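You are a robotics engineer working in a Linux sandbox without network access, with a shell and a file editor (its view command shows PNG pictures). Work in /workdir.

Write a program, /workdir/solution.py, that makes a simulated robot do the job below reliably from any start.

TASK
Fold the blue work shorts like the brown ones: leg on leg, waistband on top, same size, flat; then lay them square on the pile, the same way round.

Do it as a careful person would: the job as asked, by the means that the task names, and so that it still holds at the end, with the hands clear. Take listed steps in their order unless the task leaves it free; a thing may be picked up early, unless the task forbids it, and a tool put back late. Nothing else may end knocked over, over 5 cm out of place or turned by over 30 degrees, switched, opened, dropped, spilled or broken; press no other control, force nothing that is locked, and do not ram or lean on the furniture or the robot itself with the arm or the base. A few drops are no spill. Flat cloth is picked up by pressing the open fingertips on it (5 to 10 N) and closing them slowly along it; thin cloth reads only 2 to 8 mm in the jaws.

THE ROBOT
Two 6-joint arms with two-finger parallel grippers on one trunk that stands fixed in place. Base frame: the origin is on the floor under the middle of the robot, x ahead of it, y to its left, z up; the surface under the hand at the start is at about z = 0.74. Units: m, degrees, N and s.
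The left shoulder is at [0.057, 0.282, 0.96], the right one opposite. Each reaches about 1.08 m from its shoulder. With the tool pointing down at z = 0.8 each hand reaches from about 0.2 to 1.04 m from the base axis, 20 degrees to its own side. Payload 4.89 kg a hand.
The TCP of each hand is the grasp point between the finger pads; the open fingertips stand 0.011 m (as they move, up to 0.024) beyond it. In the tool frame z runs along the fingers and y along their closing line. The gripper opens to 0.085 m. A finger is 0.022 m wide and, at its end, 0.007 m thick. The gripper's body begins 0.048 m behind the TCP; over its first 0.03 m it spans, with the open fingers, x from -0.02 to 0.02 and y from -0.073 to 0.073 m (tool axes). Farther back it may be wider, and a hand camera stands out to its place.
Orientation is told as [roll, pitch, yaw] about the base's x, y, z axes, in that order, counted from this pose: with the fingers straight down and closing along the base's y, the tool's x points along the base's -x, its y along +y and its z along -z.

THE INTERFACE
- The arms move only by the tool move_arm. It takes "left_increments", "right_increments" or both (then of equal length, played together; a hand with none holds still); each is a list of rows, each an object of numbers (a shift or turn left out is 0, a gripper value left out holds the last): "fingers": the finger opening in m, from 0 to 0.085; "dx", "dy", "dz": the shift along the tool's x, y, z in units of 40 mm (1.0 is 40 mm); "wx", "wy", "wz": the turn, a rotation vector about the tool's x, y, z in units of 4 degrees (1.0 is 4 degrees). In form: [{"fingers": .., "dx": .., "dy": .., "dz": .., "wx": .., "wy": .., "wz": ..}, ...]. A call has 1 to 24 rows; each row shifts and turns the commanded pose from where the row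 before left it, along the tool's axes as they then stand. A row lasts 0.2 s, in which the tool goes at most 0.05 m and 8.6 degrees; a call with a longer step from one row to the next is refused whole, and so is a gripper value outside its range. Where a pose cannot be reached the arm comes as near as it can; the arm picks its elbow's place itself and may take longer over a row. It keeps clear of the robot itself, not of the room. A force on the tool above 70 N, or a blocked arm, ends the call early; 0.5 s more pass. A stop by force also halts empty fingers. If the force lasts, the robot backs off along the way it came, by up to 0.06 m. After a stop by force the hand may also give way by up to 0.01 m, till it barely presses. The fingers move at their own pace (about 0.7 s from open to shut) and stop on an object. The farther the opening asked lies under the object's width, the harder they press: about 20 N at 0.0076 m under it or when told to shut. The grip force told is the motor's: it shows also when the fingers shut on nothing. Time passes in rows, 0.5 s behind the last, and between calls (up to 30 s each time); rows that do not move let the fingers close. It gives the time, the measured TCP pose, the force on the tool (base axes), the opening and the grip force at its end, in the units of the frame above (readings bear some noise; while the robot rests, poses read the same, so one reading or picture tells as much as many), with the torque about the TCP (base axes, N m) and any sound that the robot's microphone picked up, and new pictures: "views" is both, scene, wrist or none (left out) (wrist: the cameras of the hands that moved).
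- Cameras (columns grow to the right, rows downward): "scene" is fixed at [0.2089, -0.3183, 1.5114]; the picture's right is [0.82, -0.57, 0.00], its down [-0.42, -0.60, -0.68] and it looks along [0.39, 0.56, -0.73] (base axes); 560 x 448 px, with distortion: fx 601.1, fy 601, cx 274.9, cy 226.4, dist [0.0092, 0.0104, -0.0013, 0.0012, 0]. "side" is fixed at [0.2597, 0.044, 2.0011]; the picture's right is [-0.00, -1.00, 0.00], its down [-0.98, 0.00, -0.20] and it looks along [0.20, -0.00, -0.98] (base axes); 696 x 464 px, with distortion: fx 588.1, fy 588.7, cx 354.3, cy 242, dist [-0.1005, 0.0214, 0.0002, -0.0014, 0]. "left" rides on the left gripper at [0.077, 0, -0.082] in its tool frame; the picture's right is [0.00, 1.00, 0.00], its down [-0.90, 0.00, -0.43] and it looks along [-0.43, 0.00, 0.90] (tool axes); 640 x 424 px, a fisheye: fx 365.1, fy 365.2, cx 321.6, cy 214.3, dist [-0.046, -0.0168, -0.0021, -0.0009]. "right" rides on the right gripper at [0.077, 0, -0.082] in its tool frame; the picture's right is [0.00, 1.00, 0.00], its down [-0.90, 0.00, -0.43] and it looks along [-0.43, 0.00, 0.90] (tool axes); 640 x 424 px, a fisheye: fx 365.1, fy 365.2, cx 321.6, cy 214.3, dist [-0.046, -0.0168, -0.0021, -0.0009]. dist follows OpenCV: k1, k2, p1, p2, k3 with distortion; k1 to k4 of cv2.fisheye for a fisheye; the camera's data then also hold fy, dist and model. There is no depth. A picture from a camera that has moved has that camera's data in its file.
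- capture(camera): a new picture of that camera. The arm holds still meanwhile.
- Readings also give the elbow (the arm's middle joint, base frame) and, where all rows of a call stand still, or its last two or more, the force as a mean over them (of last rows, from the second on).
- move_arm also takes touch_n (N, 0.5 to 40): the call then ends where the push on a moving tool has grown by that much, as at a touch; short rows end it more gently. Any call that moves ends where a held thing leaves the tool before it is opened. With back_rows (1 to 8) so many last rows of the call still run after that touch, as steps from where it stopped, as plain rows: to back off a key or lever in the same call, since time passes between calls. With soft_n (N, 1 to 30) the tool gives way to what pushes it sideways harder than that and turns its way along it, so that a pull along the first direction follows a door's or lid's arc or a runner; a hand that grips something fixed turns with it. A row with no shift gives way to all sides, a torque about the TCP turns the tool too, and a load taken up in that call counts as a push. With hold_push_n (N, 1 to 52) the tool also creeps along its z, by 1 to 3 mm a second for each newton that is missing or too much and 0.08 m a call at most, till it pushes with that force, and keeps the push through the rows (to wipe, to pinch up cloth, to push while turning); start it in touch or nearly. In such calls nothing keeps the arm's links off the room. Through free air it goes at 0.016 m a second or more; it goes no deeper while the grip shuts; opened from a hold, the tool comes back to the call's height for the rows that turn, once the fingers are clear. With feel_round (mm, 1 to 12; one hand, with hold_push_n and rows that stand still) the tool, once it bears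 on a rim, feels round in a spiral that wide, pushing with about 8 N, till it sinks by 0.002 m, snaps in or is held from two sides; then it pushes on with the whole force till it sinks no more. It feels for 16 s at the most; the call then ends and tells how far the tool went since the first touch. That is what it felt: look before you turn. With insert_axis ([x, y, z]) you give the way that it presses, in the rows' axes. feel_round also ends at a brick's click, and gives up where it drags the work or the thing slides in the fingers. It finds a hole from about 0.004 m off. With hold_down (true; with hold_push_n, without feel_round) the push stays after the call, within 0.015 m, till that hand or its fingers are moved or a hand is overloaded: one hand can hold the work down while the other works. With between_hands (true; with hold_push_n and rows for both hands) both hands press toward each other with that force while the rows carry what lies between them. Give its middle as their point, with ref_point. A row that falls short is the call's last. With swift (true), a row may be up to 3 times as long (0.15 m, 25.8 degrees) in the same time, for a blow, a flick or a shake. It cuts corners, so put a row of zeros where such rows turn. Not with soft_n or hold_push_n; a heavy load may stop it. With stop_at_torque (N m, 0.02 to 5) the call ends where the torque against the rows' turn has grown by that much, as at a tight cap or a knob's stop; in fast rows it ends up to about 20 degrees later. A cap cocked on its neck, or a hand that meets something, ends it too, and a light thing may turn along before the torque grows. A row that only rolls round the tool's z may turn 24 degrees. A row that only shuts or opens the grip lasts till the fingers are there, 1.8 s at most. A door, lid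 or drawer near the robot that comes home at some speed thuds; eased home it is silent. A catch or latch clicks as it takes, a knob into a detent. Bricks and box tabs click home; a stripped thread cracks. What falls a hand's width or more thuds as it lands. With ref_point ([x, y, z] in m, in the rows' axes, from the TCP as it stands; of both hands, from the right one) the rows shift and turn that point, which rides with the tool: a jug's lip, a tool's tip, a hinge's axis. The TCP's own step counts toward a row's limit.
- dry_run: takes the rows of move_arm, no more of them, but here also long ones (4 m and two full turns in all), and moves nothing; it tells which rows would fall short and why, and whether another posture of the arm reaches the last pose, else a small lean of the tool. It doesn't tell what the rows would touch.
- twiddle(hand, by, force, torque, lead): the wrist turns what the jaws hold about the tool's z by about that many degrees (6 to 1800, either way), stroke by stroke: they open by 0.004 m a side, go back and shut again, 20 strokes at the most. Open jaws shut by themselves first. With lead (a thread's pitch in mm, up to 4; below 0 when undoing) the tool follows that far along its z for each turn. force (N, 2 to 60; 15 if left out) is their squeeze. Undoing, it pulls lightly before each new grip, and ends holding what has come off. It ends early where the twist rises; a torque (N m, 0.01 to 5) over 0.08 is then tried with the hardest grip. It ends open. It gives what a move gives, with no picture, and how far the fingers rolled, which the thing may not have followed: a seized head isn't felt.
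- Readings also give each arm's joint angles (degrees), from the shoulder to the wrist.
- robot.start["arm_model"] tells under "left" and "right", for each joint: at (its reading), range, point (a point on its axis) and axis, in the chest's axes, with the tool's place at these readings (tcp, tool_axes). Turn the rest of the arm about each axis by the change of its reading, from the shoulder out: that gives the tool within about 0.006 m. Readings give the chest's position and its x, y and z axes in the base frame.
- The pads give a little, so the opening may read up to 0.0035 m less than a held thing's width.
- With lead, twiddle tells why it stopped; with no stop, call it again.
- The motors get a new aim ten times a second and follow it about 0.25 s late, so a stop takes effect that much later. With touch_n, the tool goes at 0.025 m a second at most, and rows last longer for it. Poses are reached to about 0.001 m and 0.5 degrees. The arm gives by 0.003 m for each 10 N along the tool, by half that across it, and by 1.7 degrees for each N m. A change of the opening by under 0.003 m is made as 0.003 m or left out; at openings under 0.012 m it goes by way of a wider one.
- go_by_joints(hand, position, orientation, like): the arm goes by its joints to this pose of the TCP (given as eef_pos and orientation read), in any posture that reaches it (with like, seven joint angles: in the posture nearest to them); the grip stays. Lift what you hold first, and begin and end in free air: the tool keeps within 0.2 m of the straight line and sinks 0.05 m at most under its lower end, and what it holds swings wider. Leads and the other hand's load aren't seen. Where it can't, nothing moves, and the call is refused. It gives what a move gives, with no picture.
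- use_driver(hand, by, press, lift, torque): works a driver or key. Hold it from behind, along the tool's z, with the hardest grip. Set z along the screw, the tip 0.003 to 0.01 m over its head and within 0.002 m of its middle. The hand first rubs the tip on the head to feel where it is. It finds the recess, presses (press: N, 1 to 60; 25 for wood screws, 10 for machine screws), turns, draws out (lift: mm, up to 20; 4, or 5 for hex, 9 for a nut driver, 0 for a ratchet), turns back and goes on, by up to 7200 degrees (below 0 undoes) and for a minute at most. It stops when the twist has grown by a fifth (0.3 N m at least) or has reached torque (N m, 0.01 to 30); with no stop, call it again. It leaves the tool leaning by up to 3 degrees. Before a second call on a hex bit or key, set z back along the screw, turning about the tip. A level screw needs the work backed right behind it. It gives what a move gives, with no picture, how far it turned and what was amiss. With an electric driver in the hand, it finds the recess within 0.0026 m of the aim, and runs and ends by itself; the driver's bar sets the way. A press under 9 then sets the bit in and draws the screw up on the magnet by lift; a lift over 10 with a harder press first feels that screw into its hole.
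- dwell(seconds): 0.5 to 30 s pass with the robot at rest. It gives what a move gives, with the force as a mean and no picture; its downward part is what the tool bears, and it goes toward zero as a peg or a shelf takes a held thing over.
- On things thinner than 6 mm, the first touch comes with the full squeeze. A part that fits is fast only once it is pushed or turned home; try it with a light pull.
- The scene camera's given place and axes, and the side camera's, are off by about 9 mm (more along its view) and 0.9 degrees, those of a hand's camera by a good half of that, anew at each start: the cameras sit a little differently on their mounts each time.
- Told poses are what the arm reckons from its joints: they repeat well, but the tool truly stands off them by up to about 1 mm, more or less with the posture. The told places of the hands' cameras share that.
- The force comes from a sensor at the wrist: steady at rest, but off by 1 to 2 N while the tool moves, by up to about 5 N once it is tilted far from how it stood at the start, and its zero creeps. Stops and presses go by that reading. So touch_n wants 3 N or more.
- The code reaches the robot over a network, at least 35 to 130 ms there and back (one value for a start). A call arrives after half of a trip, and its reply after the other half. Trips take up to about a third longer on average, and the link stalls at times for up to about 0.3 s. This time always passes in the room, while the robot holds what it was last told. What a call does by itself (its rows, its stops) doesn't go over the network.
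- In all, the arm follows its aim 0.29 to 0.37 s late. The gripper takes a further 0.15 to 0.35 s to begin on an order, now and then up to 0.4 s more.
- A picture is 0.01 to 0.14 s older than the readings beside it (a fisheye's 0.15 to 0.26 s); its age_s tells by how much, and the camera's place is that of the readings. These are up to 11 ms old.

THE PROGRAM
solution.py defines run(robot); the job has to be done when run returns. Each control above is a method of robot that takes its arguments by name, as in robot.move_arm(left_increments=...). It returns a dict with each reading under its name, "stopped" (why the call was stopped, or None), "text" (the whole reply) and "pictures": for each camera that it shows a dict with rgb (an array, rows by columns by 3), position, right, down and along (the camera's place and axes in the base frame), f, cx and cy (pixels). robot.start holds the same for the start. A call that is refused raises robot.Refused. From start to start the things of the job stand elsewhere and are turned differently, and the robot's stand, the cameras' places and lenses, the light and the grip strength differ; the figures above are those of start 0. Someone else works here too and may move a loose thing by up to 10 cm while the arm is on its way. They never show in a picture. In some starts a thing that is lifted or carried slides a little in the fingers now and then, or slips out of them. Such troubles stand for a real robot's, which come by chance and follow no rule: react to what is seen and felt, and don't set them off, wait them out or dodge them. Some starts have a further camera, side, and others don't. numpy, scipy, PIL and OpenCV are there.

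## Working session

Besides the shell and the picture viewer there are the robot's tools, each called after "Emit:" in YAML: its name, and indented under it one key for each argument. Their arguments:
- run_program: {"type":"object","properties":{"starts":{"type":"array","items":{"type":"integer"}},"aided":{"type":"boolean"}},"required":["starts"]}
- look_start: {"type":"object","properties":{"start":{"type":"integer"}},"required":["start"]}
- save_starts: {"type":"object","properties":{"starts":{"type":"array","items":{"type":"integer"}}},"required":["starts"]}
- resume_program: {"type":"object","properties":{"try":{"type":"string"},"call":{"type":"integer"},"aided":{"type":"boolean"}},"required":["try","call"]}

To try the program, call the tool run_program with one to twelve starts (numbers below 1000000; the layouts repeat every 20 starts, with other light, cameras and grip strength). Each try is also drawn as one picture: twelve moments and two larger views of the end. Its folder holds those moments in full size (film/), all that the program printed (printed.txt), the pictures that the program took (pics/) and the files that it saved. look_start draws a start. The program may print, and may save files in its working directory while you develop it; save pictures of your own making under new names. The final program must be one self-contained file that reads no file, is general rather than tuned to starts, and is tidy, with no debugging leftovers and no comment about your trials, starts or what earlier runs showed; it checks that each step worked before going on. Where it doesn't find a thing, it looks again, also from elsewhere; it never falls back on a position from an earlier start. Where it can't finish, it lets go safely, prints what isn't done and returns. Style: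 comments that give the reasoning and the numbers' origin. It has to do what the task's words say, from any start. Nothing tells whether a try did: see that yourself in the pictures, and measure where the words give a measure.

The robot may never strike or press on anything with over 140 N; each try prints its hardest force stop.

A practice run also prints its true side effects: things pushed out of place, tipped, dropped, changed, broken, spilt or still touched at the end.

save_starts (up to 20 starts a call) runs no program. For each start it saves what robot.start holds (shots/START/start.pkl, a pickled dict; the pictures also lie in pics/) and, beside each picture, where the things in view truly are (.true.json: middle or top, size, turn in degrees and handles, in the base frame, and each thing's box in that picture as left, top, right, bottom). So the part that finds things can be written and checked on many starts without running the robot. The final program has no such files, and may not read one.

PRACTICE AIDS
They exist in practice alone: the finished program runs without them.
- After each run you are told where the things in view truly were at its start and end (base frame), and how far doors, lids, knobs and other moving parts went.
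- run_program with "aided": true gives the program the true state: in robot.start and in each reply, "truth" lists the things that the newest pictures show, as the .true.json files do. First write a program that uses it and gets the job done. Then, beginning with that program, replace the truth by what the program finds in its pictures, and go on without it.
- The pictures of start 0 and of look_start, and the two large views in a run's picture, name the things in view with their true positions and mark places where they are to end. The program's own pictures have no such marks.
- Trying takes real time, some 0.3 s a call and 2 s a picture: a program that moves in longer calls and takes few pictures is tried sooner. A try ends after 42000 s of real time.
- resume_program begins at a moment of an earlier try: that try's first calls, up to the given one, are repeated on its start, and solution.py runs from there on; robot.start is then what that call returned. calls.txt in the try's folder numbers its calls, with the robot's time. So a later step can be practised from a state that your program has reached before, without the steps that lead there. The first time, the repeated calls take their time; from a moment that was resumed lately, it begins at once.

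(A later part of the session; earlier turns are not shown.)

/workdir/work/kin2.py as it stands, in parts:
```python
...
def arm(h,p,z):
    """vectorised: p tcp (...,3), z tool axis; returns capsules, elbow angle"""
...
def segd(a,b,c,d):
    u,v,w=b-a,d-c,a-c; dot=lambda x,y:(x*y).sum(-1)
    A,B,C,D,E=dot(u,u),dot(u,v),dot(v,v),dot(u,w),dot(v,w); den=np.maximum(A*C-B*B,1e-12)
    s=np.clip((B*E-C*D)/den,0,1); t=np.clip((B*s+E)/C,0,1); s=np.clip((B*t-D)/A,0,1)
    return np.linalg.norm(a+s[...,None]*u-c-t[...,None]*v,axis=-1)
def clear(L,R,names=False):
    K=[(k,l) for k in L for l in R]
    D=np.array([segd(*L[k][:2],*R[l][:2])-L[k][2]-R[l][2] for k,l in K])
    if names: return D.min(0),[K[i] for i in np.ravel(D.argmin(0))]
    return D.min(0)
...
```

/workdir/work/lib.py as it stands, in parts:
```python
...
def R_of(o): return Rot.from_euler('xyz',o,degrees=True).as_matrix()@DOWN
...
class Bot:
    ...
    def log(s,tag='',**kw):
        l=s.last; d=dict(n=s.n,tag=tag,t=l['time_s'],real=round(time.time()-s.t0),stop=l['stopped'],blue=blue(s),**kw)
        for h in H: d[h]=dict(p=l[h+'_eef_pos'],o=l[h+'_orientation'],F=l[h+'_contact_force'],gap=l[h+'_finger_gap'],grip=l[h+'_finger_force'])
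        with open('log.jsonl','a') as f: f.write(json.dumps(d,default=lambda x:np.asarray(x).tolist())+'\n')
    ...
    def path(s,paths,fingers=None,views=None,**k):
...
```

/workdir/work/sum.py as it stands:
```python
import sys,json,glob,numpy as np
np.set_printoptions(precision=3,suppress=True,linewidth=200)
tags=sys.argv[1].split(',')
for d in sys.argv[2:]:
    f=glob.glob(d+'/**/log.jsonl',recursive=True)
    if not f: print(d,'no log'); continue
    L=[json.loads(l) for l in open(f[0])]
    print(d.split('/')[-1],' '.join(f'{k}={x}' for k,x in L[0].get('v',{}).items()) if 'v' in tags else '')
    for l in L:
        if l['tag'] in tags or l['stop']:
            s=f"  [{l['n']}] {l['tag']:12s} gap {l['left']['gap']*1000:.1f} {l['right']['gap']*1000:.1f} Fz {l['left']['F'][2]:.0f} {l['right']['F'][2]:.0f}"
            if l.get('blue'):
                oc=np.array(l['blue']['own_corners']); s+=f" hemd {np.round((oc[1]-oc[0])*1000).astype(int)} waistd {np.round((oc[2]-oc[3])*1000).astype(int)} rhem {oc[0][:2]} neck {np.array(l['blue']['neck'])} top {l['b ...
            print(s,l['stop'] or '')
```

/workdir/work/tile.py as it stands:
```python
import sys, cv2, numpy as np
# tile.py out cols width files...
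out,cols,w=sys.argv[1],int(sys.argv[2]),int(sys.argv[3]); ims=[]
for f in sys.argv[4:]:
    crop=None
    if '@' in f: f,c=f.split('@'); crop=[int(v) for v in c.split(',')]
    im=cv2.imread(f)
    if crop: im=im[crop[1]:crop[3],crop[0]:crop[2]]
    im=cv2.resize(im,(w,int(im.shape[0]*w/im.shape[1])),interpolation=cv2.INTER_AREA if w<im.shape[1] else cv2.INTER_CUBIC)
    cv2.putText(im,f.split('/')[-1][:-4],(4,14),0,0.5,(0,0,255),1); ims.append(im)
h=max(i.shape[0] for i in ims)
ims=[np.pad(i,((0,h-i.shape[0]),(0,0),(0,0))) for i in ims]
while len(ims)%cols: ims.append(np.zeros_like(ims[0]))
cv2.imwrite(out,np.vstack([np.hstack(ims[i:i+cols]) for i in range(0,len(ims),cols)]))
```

```bash
cd /workdir; python3 work/sum.py v,shut,up,away,lift runs/006_start{0,2,4,5,7,8,14,1,13,15,19,17}
```

```text
006_start0 W=0.04 e=0.005 F=10 uh=0.05 uw=0.41 tx=0 rel=plain zs=0.012 W2=0.085 F2=10 n2=10 k=0.65
  [3] shut         gap 4.3 7.7 Fz 2 10 hemd [  6 611  -2] waistd [-15 392  -7] rhem [ 0.252 -0.286] neck [0.731 0.033 0.742] top 0.761 
  [6] up           gap 30.5 30.0 Fz 1 -0 hemd [ 1 58 10] waistd [-16   5  33] rhem [ 0.251 -0.285] neck [0.733 0.01  0.757] top 0.782 
  [16] away         gap 0.0 0.0 Fz -1 -0 hemd [11  6 31] waistd [ -9 -15  16] rhem [ 0.251 -0.286] neck [0.733 0.008 0.759] top 0.773 
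  [20] shut         gap 8.9 12.0 Fz 11 13 hemd [16 -1 28] waistd [ -9 -13  16] rhem [ 0.284 -0.281] neck [0.699 0.005 0.76 ] top 0.783 
  [21] lift         gap 7.7 11.3 Fz -2 -3 hemd [-37   6  19] waistd [ 28 -16  11] rhem [ 0.448 -0.273] neck [ 0.514 -0.003  0.807] top 1.087 
006_start2 W=0.04 e=0.005 F=10 uh=0.05 uw=0.41 tx=0 rel=sweep zs=0.012 W2=0.085 F2=20 n2=10 k=0.65
  [3] shut         gap 3.5 4.0 Fz 2 11 hemd [  4 609  -2] waistd [-20 389  -7] rhem [ 0.254 -0.284] neck [0.731 0.036 0.742] top 0.76 
  [6] up           gap 29.7 29.9 Fz -0 -0 hemd [  7 -10  18] waistd [-12 -15  23] rhem [ 0.253 -0.284] neck [0.734 0.006 0.761] top 0.77 
  [13] away         gap 29.7 0.0 Fz 1 0 hemd [  7 -10  17] waistd [-12 -15  23] rhem [ 0.253 -0.284] neck [0.734 0.006 0.76 ] top 0.77 
  [17] shut         gap 7.9 7.7 Fz 27 15 hemd [  8 -11  16] waistd [-12 -14  24] rhem [ 0.296 -0.286] neck [0.695 0.001 0.762] top 0.789 
  [18] lift         gap 7.3 7.3 Fz -2 -1 hemd [-35 -12  18] waistd [ 29 -16  13] rhem [ 0.458 -0.28 ] neck [ 0.519 -0.015  0.811] top 1.091 
006_start4 W=0.03 e=0.005 F=10 uh=0.05 uw=0.41 tx=0 rel=plain zs=0.012 W2=0.06 F2=10 n2=10 k=0.65
  [3] shut         gap 6.0 4.0 Fz 18 8 hemd [ 15 632  -2] waistd [-11 394  -6] rhem [ 0.253 -0.285] neck [0.731 0.035 0.743] top 0.76 
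  [6] up           gap 30.0 30.0 Fz 0 -1 hemd [ 2 -1 20] waistd [-14  -9  21] rhem [ 0.252 -0.288] neck [0.731 0.012 0.759] top 0.769 
  [13] away         gap 30.0 0.0 Fz 0 -0 hemd [ 2 -1 19] waistd [-14  -9  21] rhem [ 0.252 -0.288] neck [0.731 0.012 0.759] top 0.769 
  [17] shut         gap 8.8 9.6 Fz 12 12 hemd [ 3  0 21] waistd [-13 -10  19] rhem [ 0.278 -0.289] neck [0.707 0.011 0.76 ] top 0.775 
  [18] lift         gap 7.5 8.1 Fz -1 -2 hemd [-56  13   9] waistd [ 22 -12  15] rhem [ 0.461 -0.279] neck [ 0.525 -0.01   0.803] top 1.076 
006_start5 W=0.03 e=0.005 F=10 uh=0.05 uw=0.41 tx=0 rel=sweep zs=0.012 W2=0.06 F2=20 n2=10 k=0.65
  [3] shut         gap 6.4 4.0 Fz 7 10 hemd [ 13 631  -2] waistd [-12 393  -6] rhem [ 0.254 -0.284] neck [0.732 0.036 0.742] top 0.76 
  [6] up           gap 30.0 30.0 Fz 0 0 hemd [ 6 18 33] waistd [-14 -14  19] rhem [ 0.254 -0.287] neck [0.732 0.011 0.76 ] top 0.776 
  [13] away         gap 30.0 0.0 Fz -0 -1 hemd [ 5 16 33] waistd [-14 -14  19] rhem [ 0.254 -0.287] neck [0.732 0.011 0.76 ] top 0.776 
  [17] shut         gap 28.8 29.6 Fz 4 6 hemd [ 5 18 33] waistd [-13 -13  19] rhem [ 0.272 -0.286] neck [0.716 0.012 0.76 ] top 0.776 stopped in row 10 (left hand): the held thing left the tool; the commanded pose is now the measured one
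  [18] lift         gap 32.0 32.0 Fz -1 -0 hemd [ 3  8 28] waistd [-14 -14  19] rhem [ 0.265 -0.286] neck [0.717 0.012 0.759] top 0.771 
006_start7 W=0.04 e=-0.004 F=10 uh=0.05 uw=0.41 tx=-5 rel=plain zs=0.012 W2=0.085 F2=30 n2=10 k=0.65
  [3] shut         gap 2.3 4.3 Fz 27 8 hemd [ 17 616   7] waistd [ -4 389  -4] rhem [ 0.25  -0.288] neck [0.73  0.03  0.742] top 0.758 
  [6] up           gap 30.4 30.4 Fz -1 0 hemd [12 32 23] waistd [-6 12 20] rhem [ 0.25  -0.288] neck [0.731 0.018 0.754] top 0.769 
  [16] away         gap 0.0 0.0 Fz -1 0 hemd [ 8 23 22] waistd [-5  6 14] rhem [ 0.25  -0.288] neck [0.731 0.018 0.755] top 0.767 
  [20] shut         gap 84.5 88.1 Fz 30 46 hemd [17 25 22] waistd [-5  5 14] rhem [ 0.29  -0.285] neck [0.685 0.022 0.753] top 0.789 
  [21] lift         gap 0.0 24.8 Fz -1 -1 hemd [22 32 24] waistd [-5  6 14] rhem [ 0.282 -0.285] neck [0.686 0.021 0.752] top 0.815 stopped in row 4 (right hand): the held thing left the tool; the commanded pose is now the measured one
006_start8 W=0.04 e=-0.004 F=10 uh=0.05 uw=0.41 tx=-5 rel=sweep zs=0.012 W2=0.045 F2=15 n2=10 k=0.65
  [3] shut         gap 2.4 4.4 Fz 3 8 hemd [ 18 614  11] waistd [ -7 391   5] rhem [ 0.25  -0.287] neck [0.73  0.029 0.742] top 0.758 
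  [6] up           gap 30.3 30.3 Fz 0 -0 hemd [ 5 18 21] waistd [-4  4 15] rhem [ 0.25  -0.287] neck [0.733 0.015 0.754] top 0.766 
  [13] away         gap 30.3 0.0 Fz -0 -0 hemd [ 5 18 21] waistd [-4  4 15] rhem [ 0.25  -0.287] neck [0.733 0.015 0.754] top 0.766 
  [17] shut         gap 11.2 8.2 Fz 17 15 hemd [ 7 20 20] waistd [-3  4 14] rhem [ 0.267 -0.288] neck [0.717 0.011 0.755] top 0.77 
  [18] lift         gap 8.8 7.1 Fz -2 -0 hemd [-70  17  15] waistd [22 32 17] rhem [ 0.482 -0.297] neck [ 0.543 -0.043  0.784] top 1.072 
006_start14 W=0.05 e=-0.012 F=10 uh=0.05 uw=0.41 tx=-5 rel=plain zs=0.012 W2=0.085 F2=5 n2=10 k=0.65
  [3] shut         gap 2.4 8.0 Fz 9 9 hemd [  5 601  -3] waistd [-10 393  -6] rhem [ 0.25  -0.288] neck [0.73  0.03  0.742] top 0.757 
  [6] up           gap 30.4 30.4 Fz -1 -0 hemd [ 5 38 18] waistd [-10  15  20] rhem [ 0.25  -0.288] neck [0.731 0.021 0.75 ] top 0.769 
  [16] away         gap 0.0 0.0 Fz -1 -0 hemd [ 4 23 18] waistd [-7  8 13] rhem [ 0.25  -0.288] neck [0.731 0.019 0.752] top 0.766 
  [20] shut         gap 10.5 10.9 Fz 5 6 hemd [14 25 16] waistd [-11  11  20] rhem [ 0.257 -0.29 ] neck [0.721 0.018 0.759] top 0.774 
  [21] lift         gap 10.1 10.9 Fz -0 -0 hemd [ 151 -231  139] waistd [-11 -58  67] rhem [ 0.266 -0.032] neck [ 0.51  -0.017  0.764] top 1.07 
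006_start1 W=0.05 e=0.007 F=10 uh=0.05 uw=0.41 tx=0 rel=sweep zs=0.012 W2=0.07 F2=14 n2=16 k=0.65
  [3] shut         gap 7.7 4.0 Fz 42 8 hemd [  8 595  -2] waistd [-10 372  -5] rhem [ 0.302 -0.285] neck [0.78  0.034 0.743] top 0.768 
  [6] up           gap 30.4 30.1 Fz 0 0 hemd [ 9 28 31] waistd [-11   3  27] rhem [ 0.301 -0.284] neck [0.783 0.012 0.757] top 0.775 
  [16] away         gap 0.0 0.0 Fz -0 0 hemd [11  0 17] waistd [-10  -2  26] rhem [ 0.301 -0.284] neck [0.783 0.011 0.757] top 0.773 
  [20] shut         gap 10.4 9.9 Fz 16 16 hemd [11  1 18] waistd [-9 -2 25] rhem [ 0.334 -0.286] neck [0.753 0.009 0.758] top 0.784 
  [21] lift         gap 9.9 9.6 Fz -0 -1 hemd [-38   2  22] waistd [32 -8  8] rhem [ 0.501 -0.278] neck [0.57  0.002 0.804] top 1.083 
006_start13 W=0.04 e=0.005 F=10 uh=0.035 uw=0.455 tx=0 rel=sweep zs=0.009 W2=0.07 F2=14 n2=5 k=0.65
  [3] shut         gap 6.3 8.9 Fz 17 8 hemd [  4 609  -2] waistd [ -3 356  -8] rhem [ 0.305 -0.285] neck [0.783 0.035 0.742] top 0.76 
  [6] up           gap 29.7 30.4 Fz -0 -0 hemd [  5 -12  12] waistd [-8 -9 22] rhem [ 0.304 -0.285] neck [0.785 0.002 0.76 ] top 0.769 
  [13] away         gap 29.7 0.0 Fz 0 -0 hemd [  5 -12  11] waistd [-8 -9 22] rhem [ 0.304 -0.285] neck [0.785 0.002 0.76 ] top 0.769 
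  [17] shut         gap 10.9 10.9 Fz 16 16 hemd [  6 -11  12] waistd [-8 -9 22] rhem [ 0.333 -0.283] neck [0.757 0.001 0.76 ] top 0.781 
  [18] lift         gap 9.9 9.6 Fz -0 -2 hemd [-33   6  13] waistd [ 28 -11   6] rhem [ 0.505 -0.278] neck [ 0.571 -0.006  0.803] top 1.08 
006_start15 W=0.04 e=0.005 F=10 uh=0.07 uw=0.38 tx=0 rel=plain zs=0.012 W2=0.07 F2=8 n2=10 k=0.65
  [3] shut         gap 4.2 4.9 Fz 19 9 hemd [  7 619  -2] waistd [ -7 395  -5] rhem [ 0.304 -0.284] neck [0.781 0.037 0.742] top 0.757 
  [6] up           gap 30.0 30.4 Fz 0 -1 hemd [-18 200   7] waistd [-18  27  13] rhem [ 0.304 -0.284] neck [0.782 0.033 0.744] top 0.77 
  [16] away         gap 0.0 0.0 Fz -0 -1 hemd [-18 200   7] waistd [-18  25  11] rhem [ 0.304 -0.284] neck [0.782 0.033 0.744] top 0.769 
  [20] shut         gap 8.0 1.5 Fz 9 9 hemd [-10 197  -3] waistd [-19  26  10] rhem [ 0.318 -0.271] neck [0.754 0.043 0.747] top 0.782 
  [21] lift         gap 7.6 1.5 Fz -4 1 hemd [ 15 181   8] waistd [60 35 27] rhem [ 0.43  -0.223] neck [0.507 0.024 0.789] top 1.081 
006_start19 W=0.025 e=0.003 F=10 uh=0.05 uw=0.41 tx=0 rel=plain zs=0.012 W2=0.085 F2=14 n2=10 k=0.65
  [3] shut         gap 4.4 2.3 Fz 43 9 hemd [  8 618   8] waistd [ -4 394  -7] rhem [ 0.304 -0.284] neck [0.781 0.036 0.743] top 0.756 
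  [6] up           gap 30.4 29.9 Fz -0 -0 hemd [ 7 17 34] waistd [-11  -4  28] rhem [ 0.304 -0.288] neck [0.779 0.011 0.762] top 0.777 
  [13] away         gap 30.4 0.0 Fz -0 -1 hemd [ 6 12 32] waistd [-9 -9 25] rhem [ 0.304 -0.288] neck [0.779 0.011 0.761] top 0.775 
  [17] shut         gap 9.6 8.8 Fz 17 18 hemd [ 7 19 34] waistd [-13  -6  29] rhem [ 0.345 -0.288] neck [0.737 0.011 0.764] top 0.784 
  [18] lift         gap 7.3 7.3 Fz -3 -2 hemd [-41  24  12] waistd [38 -8 19] rhem [ 0.495 -0.278] neck [ 0.57  -0.015  0.807] top 1.084 
006_start17 W=0.035 e=0.0 F=10 uh=0.05 uw=0.43 tx=-4 rel=plain zs=0.015 W2=0.07 F2=20 n2=10 k=0.65
  [3] shut         gap 2.7 6.0 Fz 12 9 hemd [  3 600   3] waistd [-11 380  -8] rhem [ 0.304 -0.286] neck [0.782 0.034 0.742] top 0.761 
  [6] up           gap 30.0 30.0 Fz 0 -1 hemd [ 4 19 19] waistd [-12  11  22] rhem [ 0.304 -0.288] neck [0.783 0.017 0.757] top 0.77 
  [13] away         gap 30.0 0.0 Fz -1 -1 hemd [ 4 18 18] waistd [-12  10  22] rhem [ 0.304 -0.288] neck [0.783 0.017 0.757] top 0.77 
  [17] shut         gap 11.2 10.0 Fz 23 21 hemd [ 4 23 20] waistd [-11  10  21] rhem [ 0.336 -0.288] neck [0.753 0.017 0.757] top 0.78 
  [18] lift         gap 8.5 9.5 Fz -1 -0 hemd [-32   8  27] waistd [32 -1 15] rhem [ 0.482 -0.274] neck [0.556 0.004 0.799] top 1.077 
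```

```bash
cd /workdir; F=""; for k in 0 2 4 5 7 8 14 1 13 15 19 17; do f=$(ls runs/006_start$k/pics/*_side.png | sed -n 4p); cp $f /tmp/s$k.png; F="$F /tmp/s$k.png@250,110,600,420"; done; python3 work/tile.py /tmp/a.png 4 450 $F;  F=""; for k in 0 2 4 8 14 1 13 19 17; do f=$(ls runs/006_start$k/pics/*_side.png | tail -1); cp $f /tmp/e$k.png; F="$F /tmp/e$k.png@346,110,696,420"; done; python3 work/tile.py /tmp/b.png 5 380 $F; ls runs/006_start13/pics/*.png | tr '\n' ' ' | sed 's#runs/006_start13/pics/##g'
```

```text
000_left.png 000_right.png 000_scene.png 000_side.png 003_left.png 003_right.png 005_left.png 005_right.png 005_scene.png 007_left.png 007_right.png 007_scene.png 008_side.png 009_left.png 010_side.png 014_right.png 014_scene.png 015_left.png 015_right.png 015_scene.png 016_side.png 019_left.png 019_right.png 019_scene.png 020_left.png 020_right.png 020_scene.png 021_side.png 022_left.png 022_right.png 022_scene.png 023_side.png 025_left.png 025_right.png 025_scene.png 026_side.png 027_left.png 027_right.png 029_left.png 029_right.png 029_scene.png 030_side.png 
```

View /tmp/a.png

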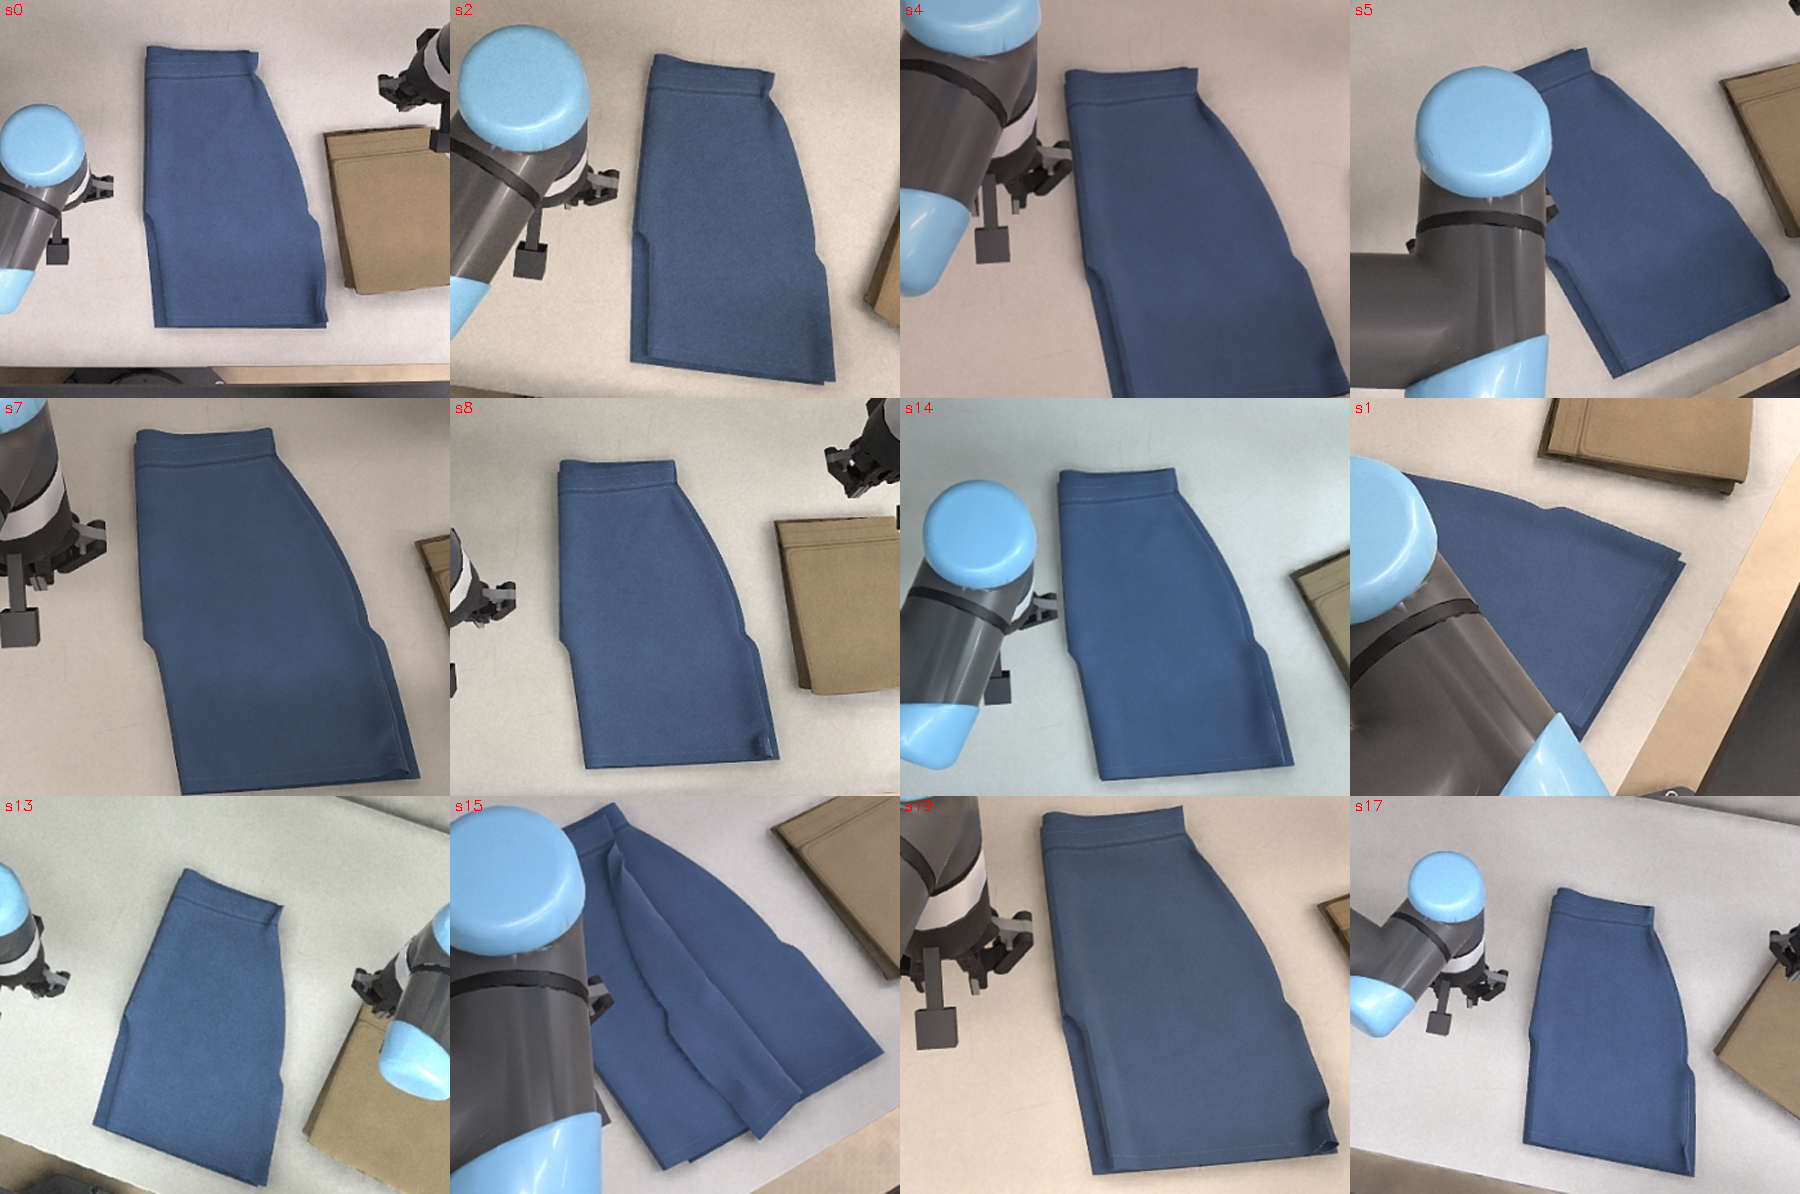

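View /tmp/b.png

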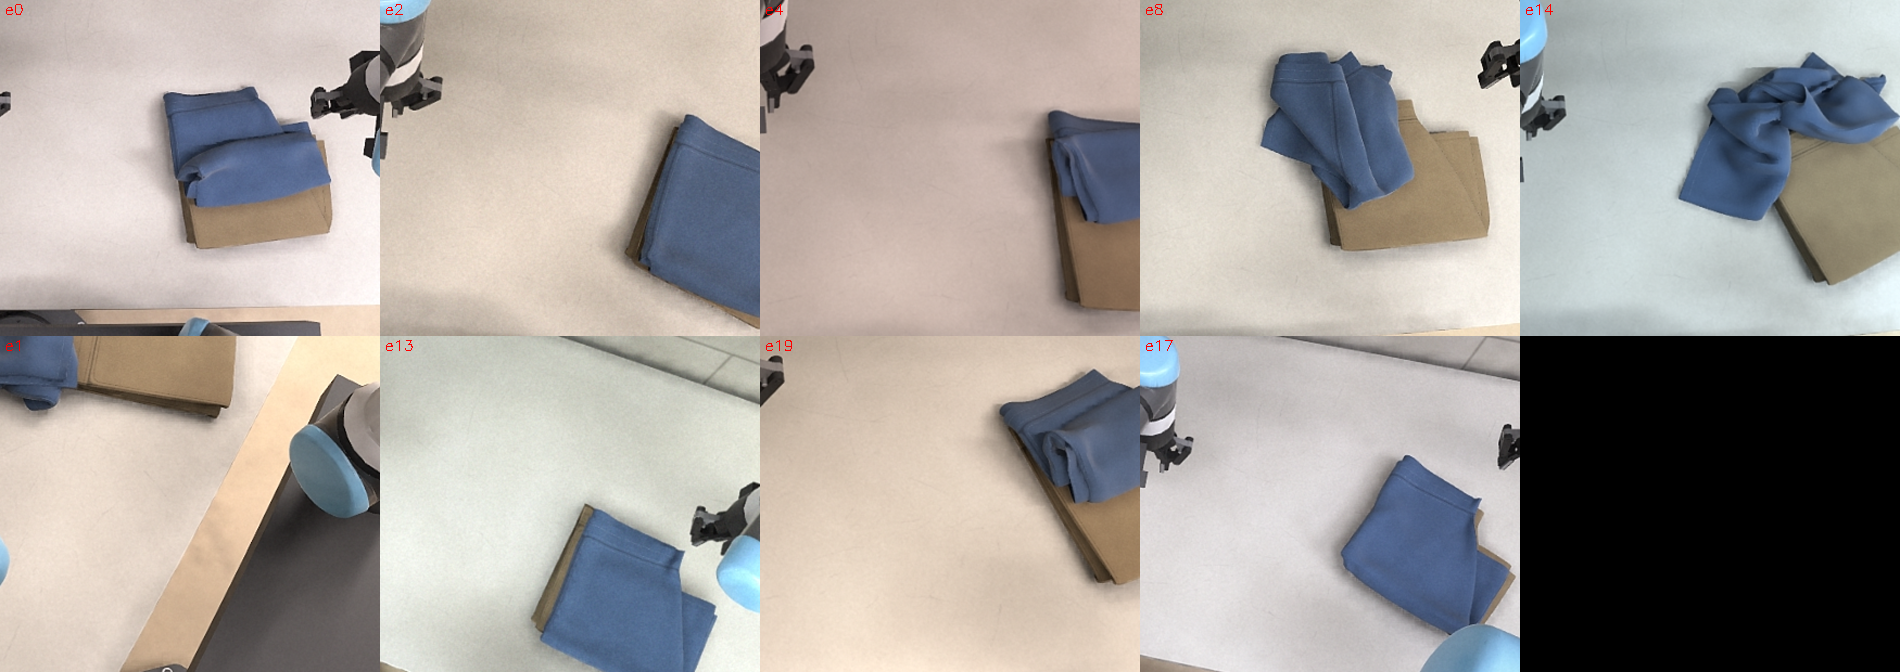

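```bash
cd /workdir; cat > work/sum2.py <<'EOF'
import sys,json,glob,numpy as np
np.set_printoptions(precision=3,suppress=True,linewidth=200)
tags=sys.argv[1].split(',')
for d in sys.argv[2:]:
    L=[json.loads(l) for l in open(glob.glob(d+'/**/log.jsonl',recursive=True)[0])]
    print(d.split('/')[-1])
    for l in L:
        if l['tag'] in tags or l['stop']:
            print(f"  [{l['n']}] {l['tag']:10s} t={l['t']:.0f}",*[f"{h[0]} {np.array(l[h]['p'])} {np.round(l[h]['o']).astype(int)} F{np.round(l[h]['F']).astype(int)} g{l[h]['gap']*1000:.1f}/{l[h]['grip']:.0f}" for h in ('left','right')],l['stop'] or '')
EOF
python3 work/sum2.py "lift,over pile,laid" runs/006_start{0,2,4,8,1,13,19,17}; python3 work/sum2.py "shut,end" runs/006_start15
```

```text
006_start0
  [21] lift       t=56 l [ 0.451 -0.029  1.075] [  0 -28 -90] F[ 0  0 -2] g7.7/18 r [ 0.452 -0.217  1.077] [  0 -28  90] F[-1  0 -3] g11.3/18 
  [23] over pile  t=60 l [ 0.581 -0.329  1.086] [  49  -20 -104] F[  1 -17  -1] g7.7/18 r [ 0.609 -0.545  1.083] [-49 -20 118] F[-3 18 -2] g9.6/14 
  [26] laid       t=64 l [ 0.433 -0.341  0.922] [  41  -22 -101] F[  2 -17   1] g7.7/18 r [ 0.475 -0.564  0.932] [-41 -22 115] F[-4 18 -3] g8.4/20 
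006_start2
  [18] lift       t=44 l [ 0.455 -0.03   1.069] [  0 -28 -90] F[ 0 -1 -2] g7.3/40 r [ 0.452 -0.213  1.071] [  0 -28  90] F[ 0  0 -1] g7.3/44 
  [20] over pile  t=48 l [ 0.608 -0.467  1.084] [  49  -20 -131] F[-10 -29  -1] g6.8/39 r [ 0.543 -0.666  1.084] [-49 -20  93] F[ 7 28 -1] g7.3/44 
  [23] laid       t=52 l [ 0.404 -0.386  0.863] [  37  -24 -125] F[-11 -43   2] g6.8/39 r [ 0.344 -0.6    0.873] [-37 -23  87] F[11 41 -3] g7.3/44 
006_start4
  [18] lift       t=46 l [ 0.449 -0.029  1.075] [  0 -28 -90] F[-1 -1 -1] g7.5/14 r [ 0.452 -0.217  1.076] [  0 -28  90] F[ 0  0 -2] g8.1/21 
  [20] over pile  t=49 l [ 0.549 -0.42   1.085] [  48  -20 -117] F[ -2 -18  -1] g7.2/13 r [ 0.527 -0.636  1.083] [-49 -20 105] F[ 2 17 -2] g6.4/17 
  [23] laid       t=52 l [ 0.44  -0.404  0.955] [  43  -22 -115] F[ -1 -24   1] g7.2/12 r [ 0.432 -0.628  0.964] [-43 -22 102] F[ 2 22 -3] g6.4/17 
006_start8
  [18] lift       t=50 l [ 0.453 -0.031  1.071] [  0 -28 -90] F[ 0  0 -2] g8.8/36 r [ 0.451 -0.216  1.074] [  0 -28  90] F[0 0 0] g7.1/13 
  [20] over pile  t=54 l [ 0.614 -0.356  1.083] [  49  -20 -108] F[ -1 -13  -3] g2.7/14 r [ 0.626 -0.576  1.083] [-49 -20 114] F[ 1 16  2] g6.1/9 
  [23] laid       t=58 l [ 0.425 -0.36   0.89 ] [  38  -22 -103] F[-1  1 -2] g2.7/14 r [ 0.448 -0.589  0.898] [-39 -22 110] F[3 2 3] g0.0/30 
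006_start1
  [21] lift       t=55 l [ 0.505 -0.027  1.073] [  0 -28 -90] F[0 0 0] g9.9/26 r [ 0.503 -0.213  1.074] [  0 -28  90] F[ 0  2 -1] g9.6/27 
  [23] over pile  t=59 l [ 0.552 -0.354  1.084] [ 48 -20 -90] F[  5 -16  -2] g9.6/26 r [ 0.635 -0.557  1.084] [-48 -20 131] F[-7 18 -1] g8.8/25 
  [26] laid       t=61 l [ 0.536 -0.357  1.05 ] [ 48 -20 -90] F[  6 -18   2] g9.1/24 r [ 0.626 -0.558  1.073] [-47 -20 130] F[-8 19 -3] g8.8/25 
006_start13
  [18] lift       t=46 l [ 0.506 -0.028  1.072] [  0 -28 -90] F[0 0 0] g9.9/22 r [ 0.505 -0.213  1.073] [  0 -28  90] F[ 0 -2 -2] g9.6/24 
  [20] over pile  t=49 l [ 0.663 -0.401  1.085] [  49  -20 -118] F[ -3 -20   0] g8.9/18 r [ 0.641 -0.616  1.085] [-48 -20 104] F[ 1 17 -1] g8.3/20 
  [23] laid       t=54 l [ 0.39  -0.359  0.814] [  34  -24 -112] F[  0 -23   3] g7.6/16 r [ 0.373 -0.586  0.824] [-34 -24  97] F[ 2 18 -2] g7.9/21 
006_start19
  [18] lift       t=46 l [ 0.497 -0.032  1.071] [  0 -28 -90] F[-1  0 -3] g7.3/30 r [ 0.498 -0.217  1.072] [  0 -28  90] F[ 0  1 -2] g7.3/33 
  [20] over pile  t=50 l [ 0.629 -0.371  1.084] [ 49 -20 -94] F[  8 -33  -2] g7.3/29 r [ 0.697 -0.569  1.083] [-49 -20 130] F[-10  33  -3] g7.3/34 
  [23] laid       t=53 l [ 0.524 -0.397  0.955] [ 43 -22 -91] F[ 11 -39  -1] g7.3/30 r [ 0.601 -0.609  0.957] [-43 -22 126] F[-12  40  -3] g6.8/33 
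006_start17
  [18] lift       t=44 l [ 0.505 -0.034  1.07 ] [  0 -28 -90] F[ 1  0 -1] g8.5/34 r [ 0.505 -0.217  1.071] [  0 -28  90] F[1 0 0] g9.5/29 
  [20] over pile  t=48 l [ 0.683 -0.426  1.083] [  49  -20 -137] F[ -8 -19   0] g8.5/34 r [ 0.593 -0.62   1.084] [-49 -20  85] F[10 17  0] g9.5/30 
  [23] laid       t=52 l [ 0.503 -0.329  0.834] [  35  -24 -131] F[-10 -27   4] g6.7/29 r [ 0.417 -0.537  0.848] [-36 -24  80] F[12 27 -2] g7.5/22 
006_start15
  [3] shut       t=12 l [0.366 0.298 0.768] [ 0 20  0] F[ 1  0 19] g4.2/42 r [0.688 0.222 0.768] [  0 -15   0] F[-2  0  9] g4.9/10 
  [4] end        t=16 l [ 0.364 -0.105  0.895] [ 0 20  0] F[0 1 0] g4.2/41 r [ 0.688 -0.078  0.855] [  0 -15   0] F[0 0 0] g4.6/8 
  [20] shut       t=47 l [ 0.501 -0.025  0.771] [  0 -28 -90] F[-1 -2  9] g8.0/31 r [ 0.5   -0.215  0.768] [  0 -28  90] F[-2  0  9] g1.5/42 
```

```bash
cd /workdir; F=""; for k in 0 4 19 13; do for f in $(ls runs/006_start$k/pics/*_scene.png | tail -4 | head -3); do cp $f /tmp/q${k}_$(basename $f); F="$F /tmp/q${k}_$(basename $f)"; done; f=$(ls runs/006_start$k/pics/*_side.png | tail -3 | head -1); cp $f /tmp/q${k}_$(basename $f); F="$F /tmp/q${k}_$(basename $f)@196,30,696,430"; done; python3 work/tile.py /tmp/a.png 4 450 $F
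```

```text
(no output)
```

View /tmp/a.png

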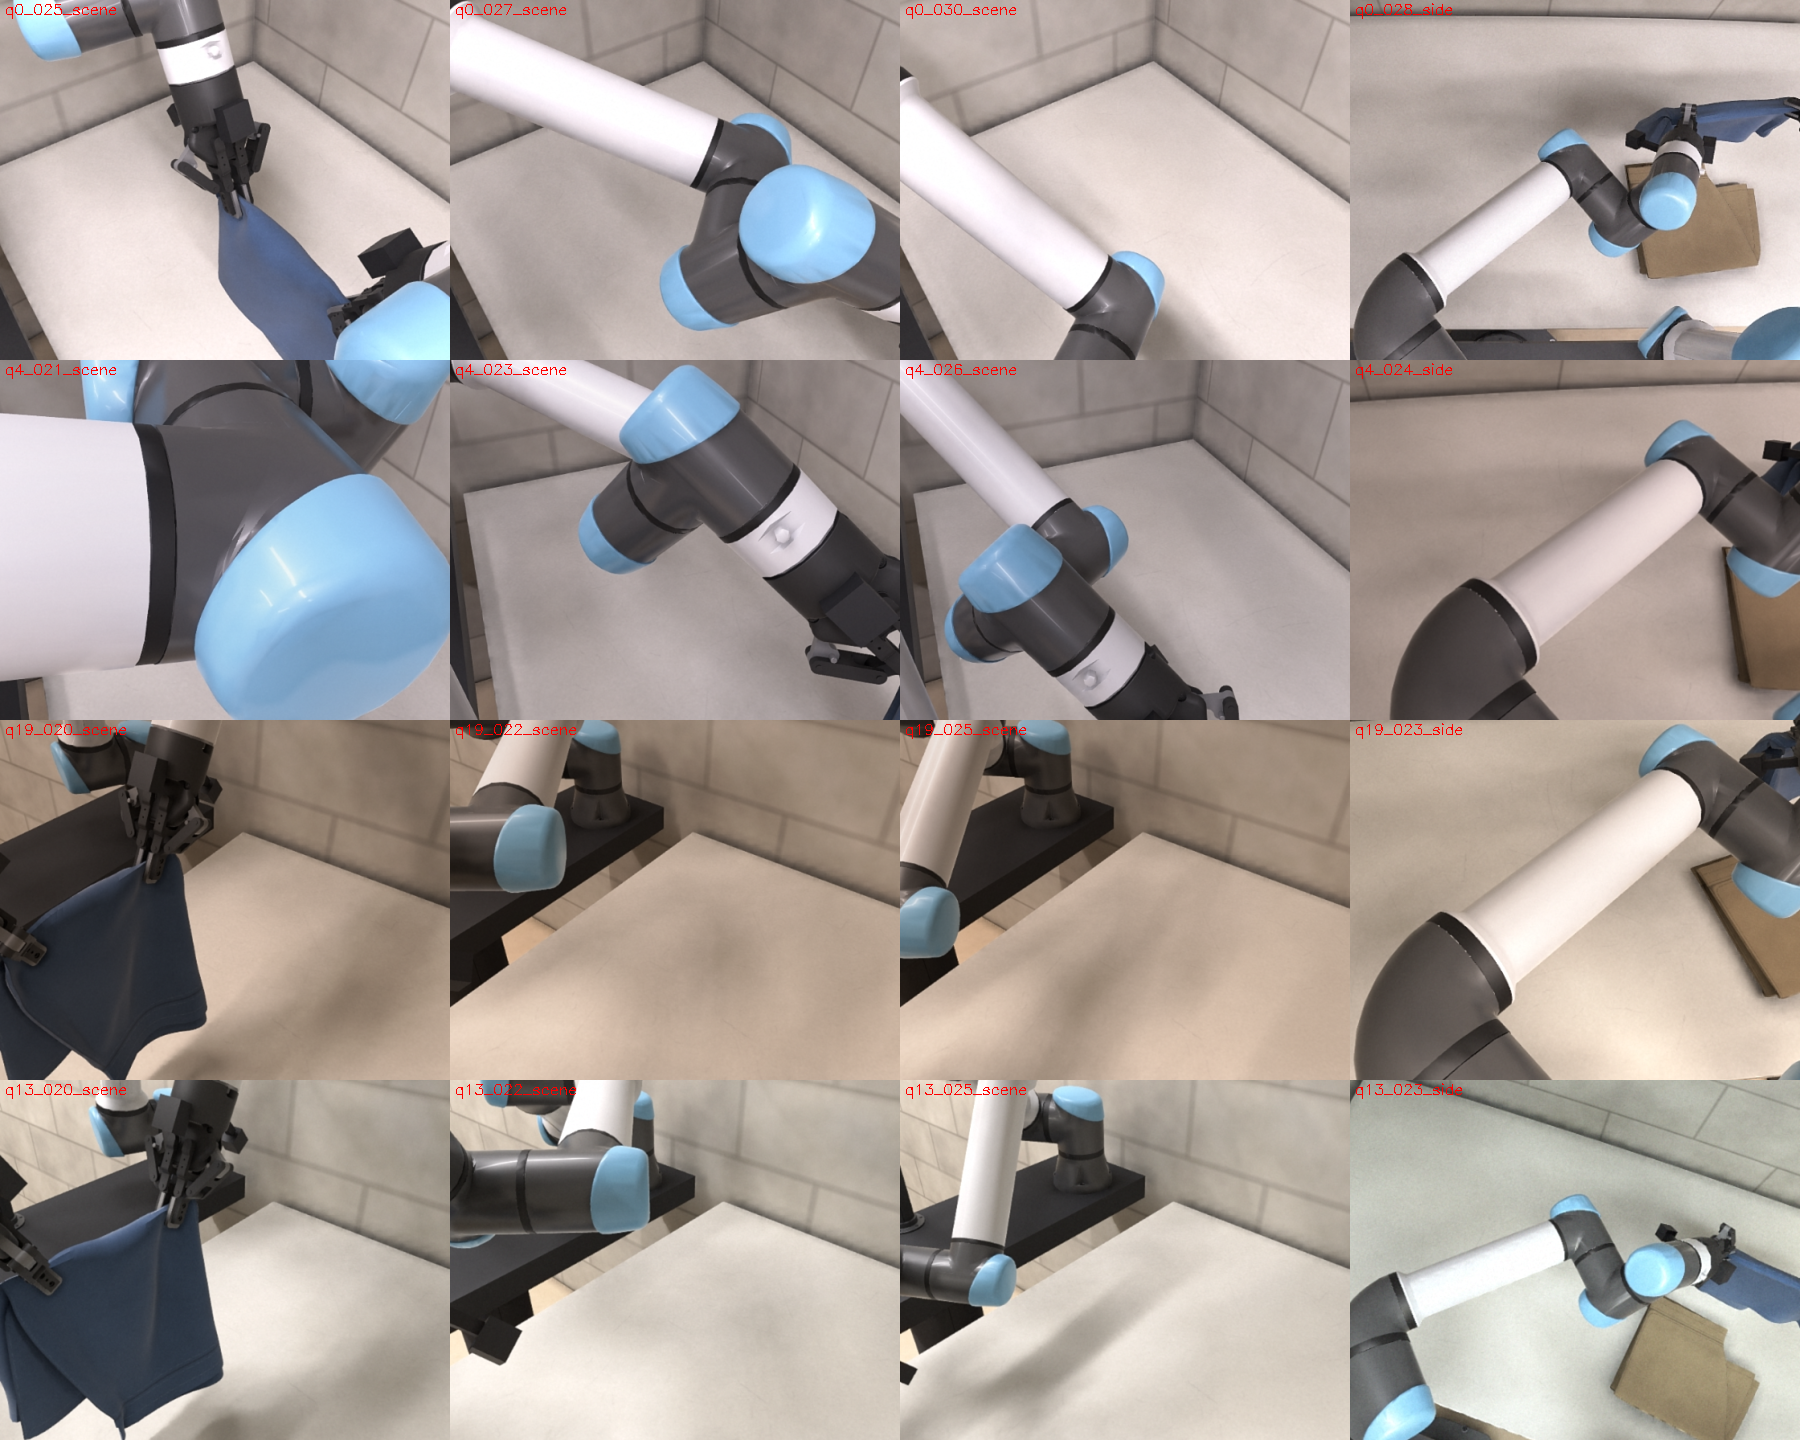

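```bash
cd /workdir; cat > work/chk.py <<'EOF'
import sys; sys.path.insert(0,'/workdir/work')
from kin2 import *
import glob
tags=sys.argv[1].split(',')
for d in sys.argv[2:]:
    L=[json.loads(l) for l in open(glob.glob(d+'/**/log.jsonl',recursive=True)[0])]
    for l in L:
        if l['tag'] in tags:
            A={h:arm(h,np.array(l[h]['p']),R_of(l[h]['o'])[:,2]) for h in H}
            c=clear(A['left'][0],A['right'][0],True)
            C=A['right'][0]; own={(a,b):round(float(segd(*C[a][:2],*C[b][:2])-C[a][2]-C[b][2]),3) for a in('w2','w3','grip') for b in('up','fore','sh')}
            C=A['left'][0]; own2={(a,b):round(float(segd(*C[a][:2],*C[b][:2])-C[a][2]-C[b][2]),3) for a in('w2','w3','grip') for b in('up','fore','sh')}
            print(d[-8:],l['tag'],'elbow %.0f %.0f'%(A['left'][1],A['right'][1]),'clear %.3f'%c[0],c[1],'ownR',min(own.items(),key=lambda x:x[1]),'ownL',min(own2.items(),key=lambda x:x[1]))
EOF
python3 work/chk.py "over pile,laid" runs/006_start{0,2,4,8,1,13,19,17}; python3 work/chk.py end runs/006_start{15,19,17,0}; cat runs/006_start1/calls.txt | tail -12; cat runs/006_start1/printed.txt
```

```text
6_start0 over pile elbow 63 112 clear 0.147 [('grip', 'grip')] ownR (('w2', 'fore'), 0.043) ownL (('w2', 'fore'), 0.043)
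6_start0 laid elbow 81 132 clear 0.053 [('w3', 'up')] ownR (('w2', 'fore'), 0.043) ownL (('w2', 'fore'), 0.043)
6_start2 over pile elbow 20 121 clear 0.138 [('grip', 'grip')] ownR (('w2', 'fore'), 0.043) ownL (('w2', 'fore'), 0.043)
6_start2 laid elbow 80 152 clear 0.068 [('grip', 'sh')] ownR (('w2', 'fore'), 0.043) ownL (('w2', 'fore'), 0.043)
6_start4 over pile elbow 49 117 clear 0.126 [('w2', 'up')] ownR (('w2', 'fore'), 0.043) ownL (('w2', 'fore'), 0.043)
6_start4 laid elbow 71 133 clear 0.053 [('w3', 'up')] ownR (('w2', 'fore'), 0.043) ownL (('w2', 'fore'), 0.043)
6_start8 over pile elbow 54 109 clear 0.149 [('grip', 'grip')] ownR (('w2', 'fore'), 0.043) ownL (('w2', 'fore'), 0.043)
6_start8 laid elbow 79 135 clear 0.056 [('w3', 'sh')] ownR (('w2', 'fore'), 0.043) ownL (('w2', 'fore'), 0.043)
6_start1 over pile elbow 54 97 clear 0.074 [('w3', 'up')] ownR (('w2', 'fore'), 0.043) ownL (('w2', 'fore'), 0.043)
6_start1 laid elbow 57 99 clear 0.062 [('w3', 'up')] ownR (('w2', 'fore'), 0.043) ownL (('w2', 'fore'), 0.043)
_start13 over pile elbow 33 110 clear 0.144 [('grip', 'grip')] ownR (('w2', 'fore'), 0.043) ownL (('w2', 'fore'), 0.043)
_start13 laid elbow 84 149 clear 0.059 [('grip', 'sh')] ownR (('w2', 'fore'), 0.043) ownL (('w2', 'fore'), 0.043)
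_start19 over pile elbow 39 90 clear 0.119 [('w3', 'el')] ownR (('w2', 'fore'), 0.043) ownL (('w2', 'fore'), 0.043)
_start19 laid elbow 55 106 clear 0.052 [('w3', 'up')] ownR (('w2', 'fore'), 0.043) ownL (('w2', 'fore'), 0.043)
_start17 over pile elbow 11 124 clear 0.142 [('grip', 'grip')] ownR (('w2', 'fore'), 0.043) ownL (('w2', 'fore'), 0.043)
_start17 laid elbow 81 160 clear 0.153 [('grip', 'grip')] ownR (('w2', 'up'), 0.012) ownL (('w2', 'fore'), 0.043)
_start15 end elbow 91 94 clear 0.000 [('w3', 'w2')] ownR (('w2', 'fore'), 0.043) ownL (('w2', 'fore'), 0.043)
_start19 end elbow 71 98 clear 0.025 [('w3', 'fore')] ownR (('w2', 'fore'), 0.043) ownL (('w2', 'fore'), 0.043)
_start17 end elbow 76 92 clear 0.037 [('w3', 'fore')] ownR (('w2', 'fore'), 0.043) ownL (('w2', 'fore'), 0.043)
6_start0 end elbow 77 102 clear 0.031 [('w1', 'w2')] ownR (('w2', 'fore'), 0.043) ownL (('w2', 'fore'), 0.043)
20 52.3 s move_arm
21 55.3 s move_arm
22 55.4 s capture
23 58.7 s move_arm
24 58.8 s capture
25 59.7 s move_arm
26 60.6 s move_arm
27 60.7 s capture
28 64.3 s move_arm
29 65.2 s move_arm
30 69.3 s move_arm
31 69.4 s capture
```

```bash
cd /workdir; cat > work/cam.py <<'EOF'
import sys; sys.path.insert(0,'/workdir/work')
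from lib import *
import glob
def load(f):
    c=json.load(open(f[:-4]+'.json')); c['rgb']=cv2.imread(f)[...,::-1].copy()
    for k in('position','right','down','along'): c[k]=np.array(c[k])
    c.setdefault('fy',c['f']); return c
def log(d): return [json.loads(l) for l in open(glob.glob(d+'/**/log.jsonl',recursive=True)[0])]
EOF
cat runs/006_start13/pics/029_right.json; F=""; for k in 13 2 17; do for c in right left; do f=$(ls runs/006_start$k/pics/*_$c.png | tail -1); cp $f /tmp/f${k}_$c.png; F="$F /tmp/f${k}_$c.png"; done; cp runs/006_start$k/film/11_*.png /tmp/f${k}_film.png; F="$F /tmp/f${k}_film.png"; done; python3 work/tile.py /tmp/a.png 3 640 $F; python3 work/sum.py done runs/006_start{13,2,17}
```

```text
{"position": [0.4832, -0.5011, 1.1607], "right": [-0.0064, 1.0, -0.0069], "down": [0.9051, 0.0088, 0.425], "along": [0.425, -0.0035, -0.9052], "f": 365.1, "cx": 321.6, "cy": 214.3, "fy": 365.2, "dist": [-0.046, -0.0168, -0.0021, -0.0009], "model": "fisheye", "age_s": 0.193}006_start13 
  [27] done         gap 39.6 39.9 Fz 0 -0 hemd [-17  -9  -5] waistd [ -8 -10  23] rhem [ 0.552 -0.657] neck [ 0.655 -0.385  0.793] top 0.802 
006_start2 
  [27] done         gap 20.0 20.0 Fz 0 -0 hemd [-24  -9  -4] waistd [-10 -22  27] rhem [ 0.452 -0.672] neck [ 0.64  -0.443  0.79 ] top 0.817 
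006_start17 
  [27] done         gap 40.0 40.5 Fz -0 -1 hemd [-20  23  -5] waistd [23  1 19] rhem [ 0.534 -0.631] neck [ 0.752 -0.404  0.783] top 0.812 
```

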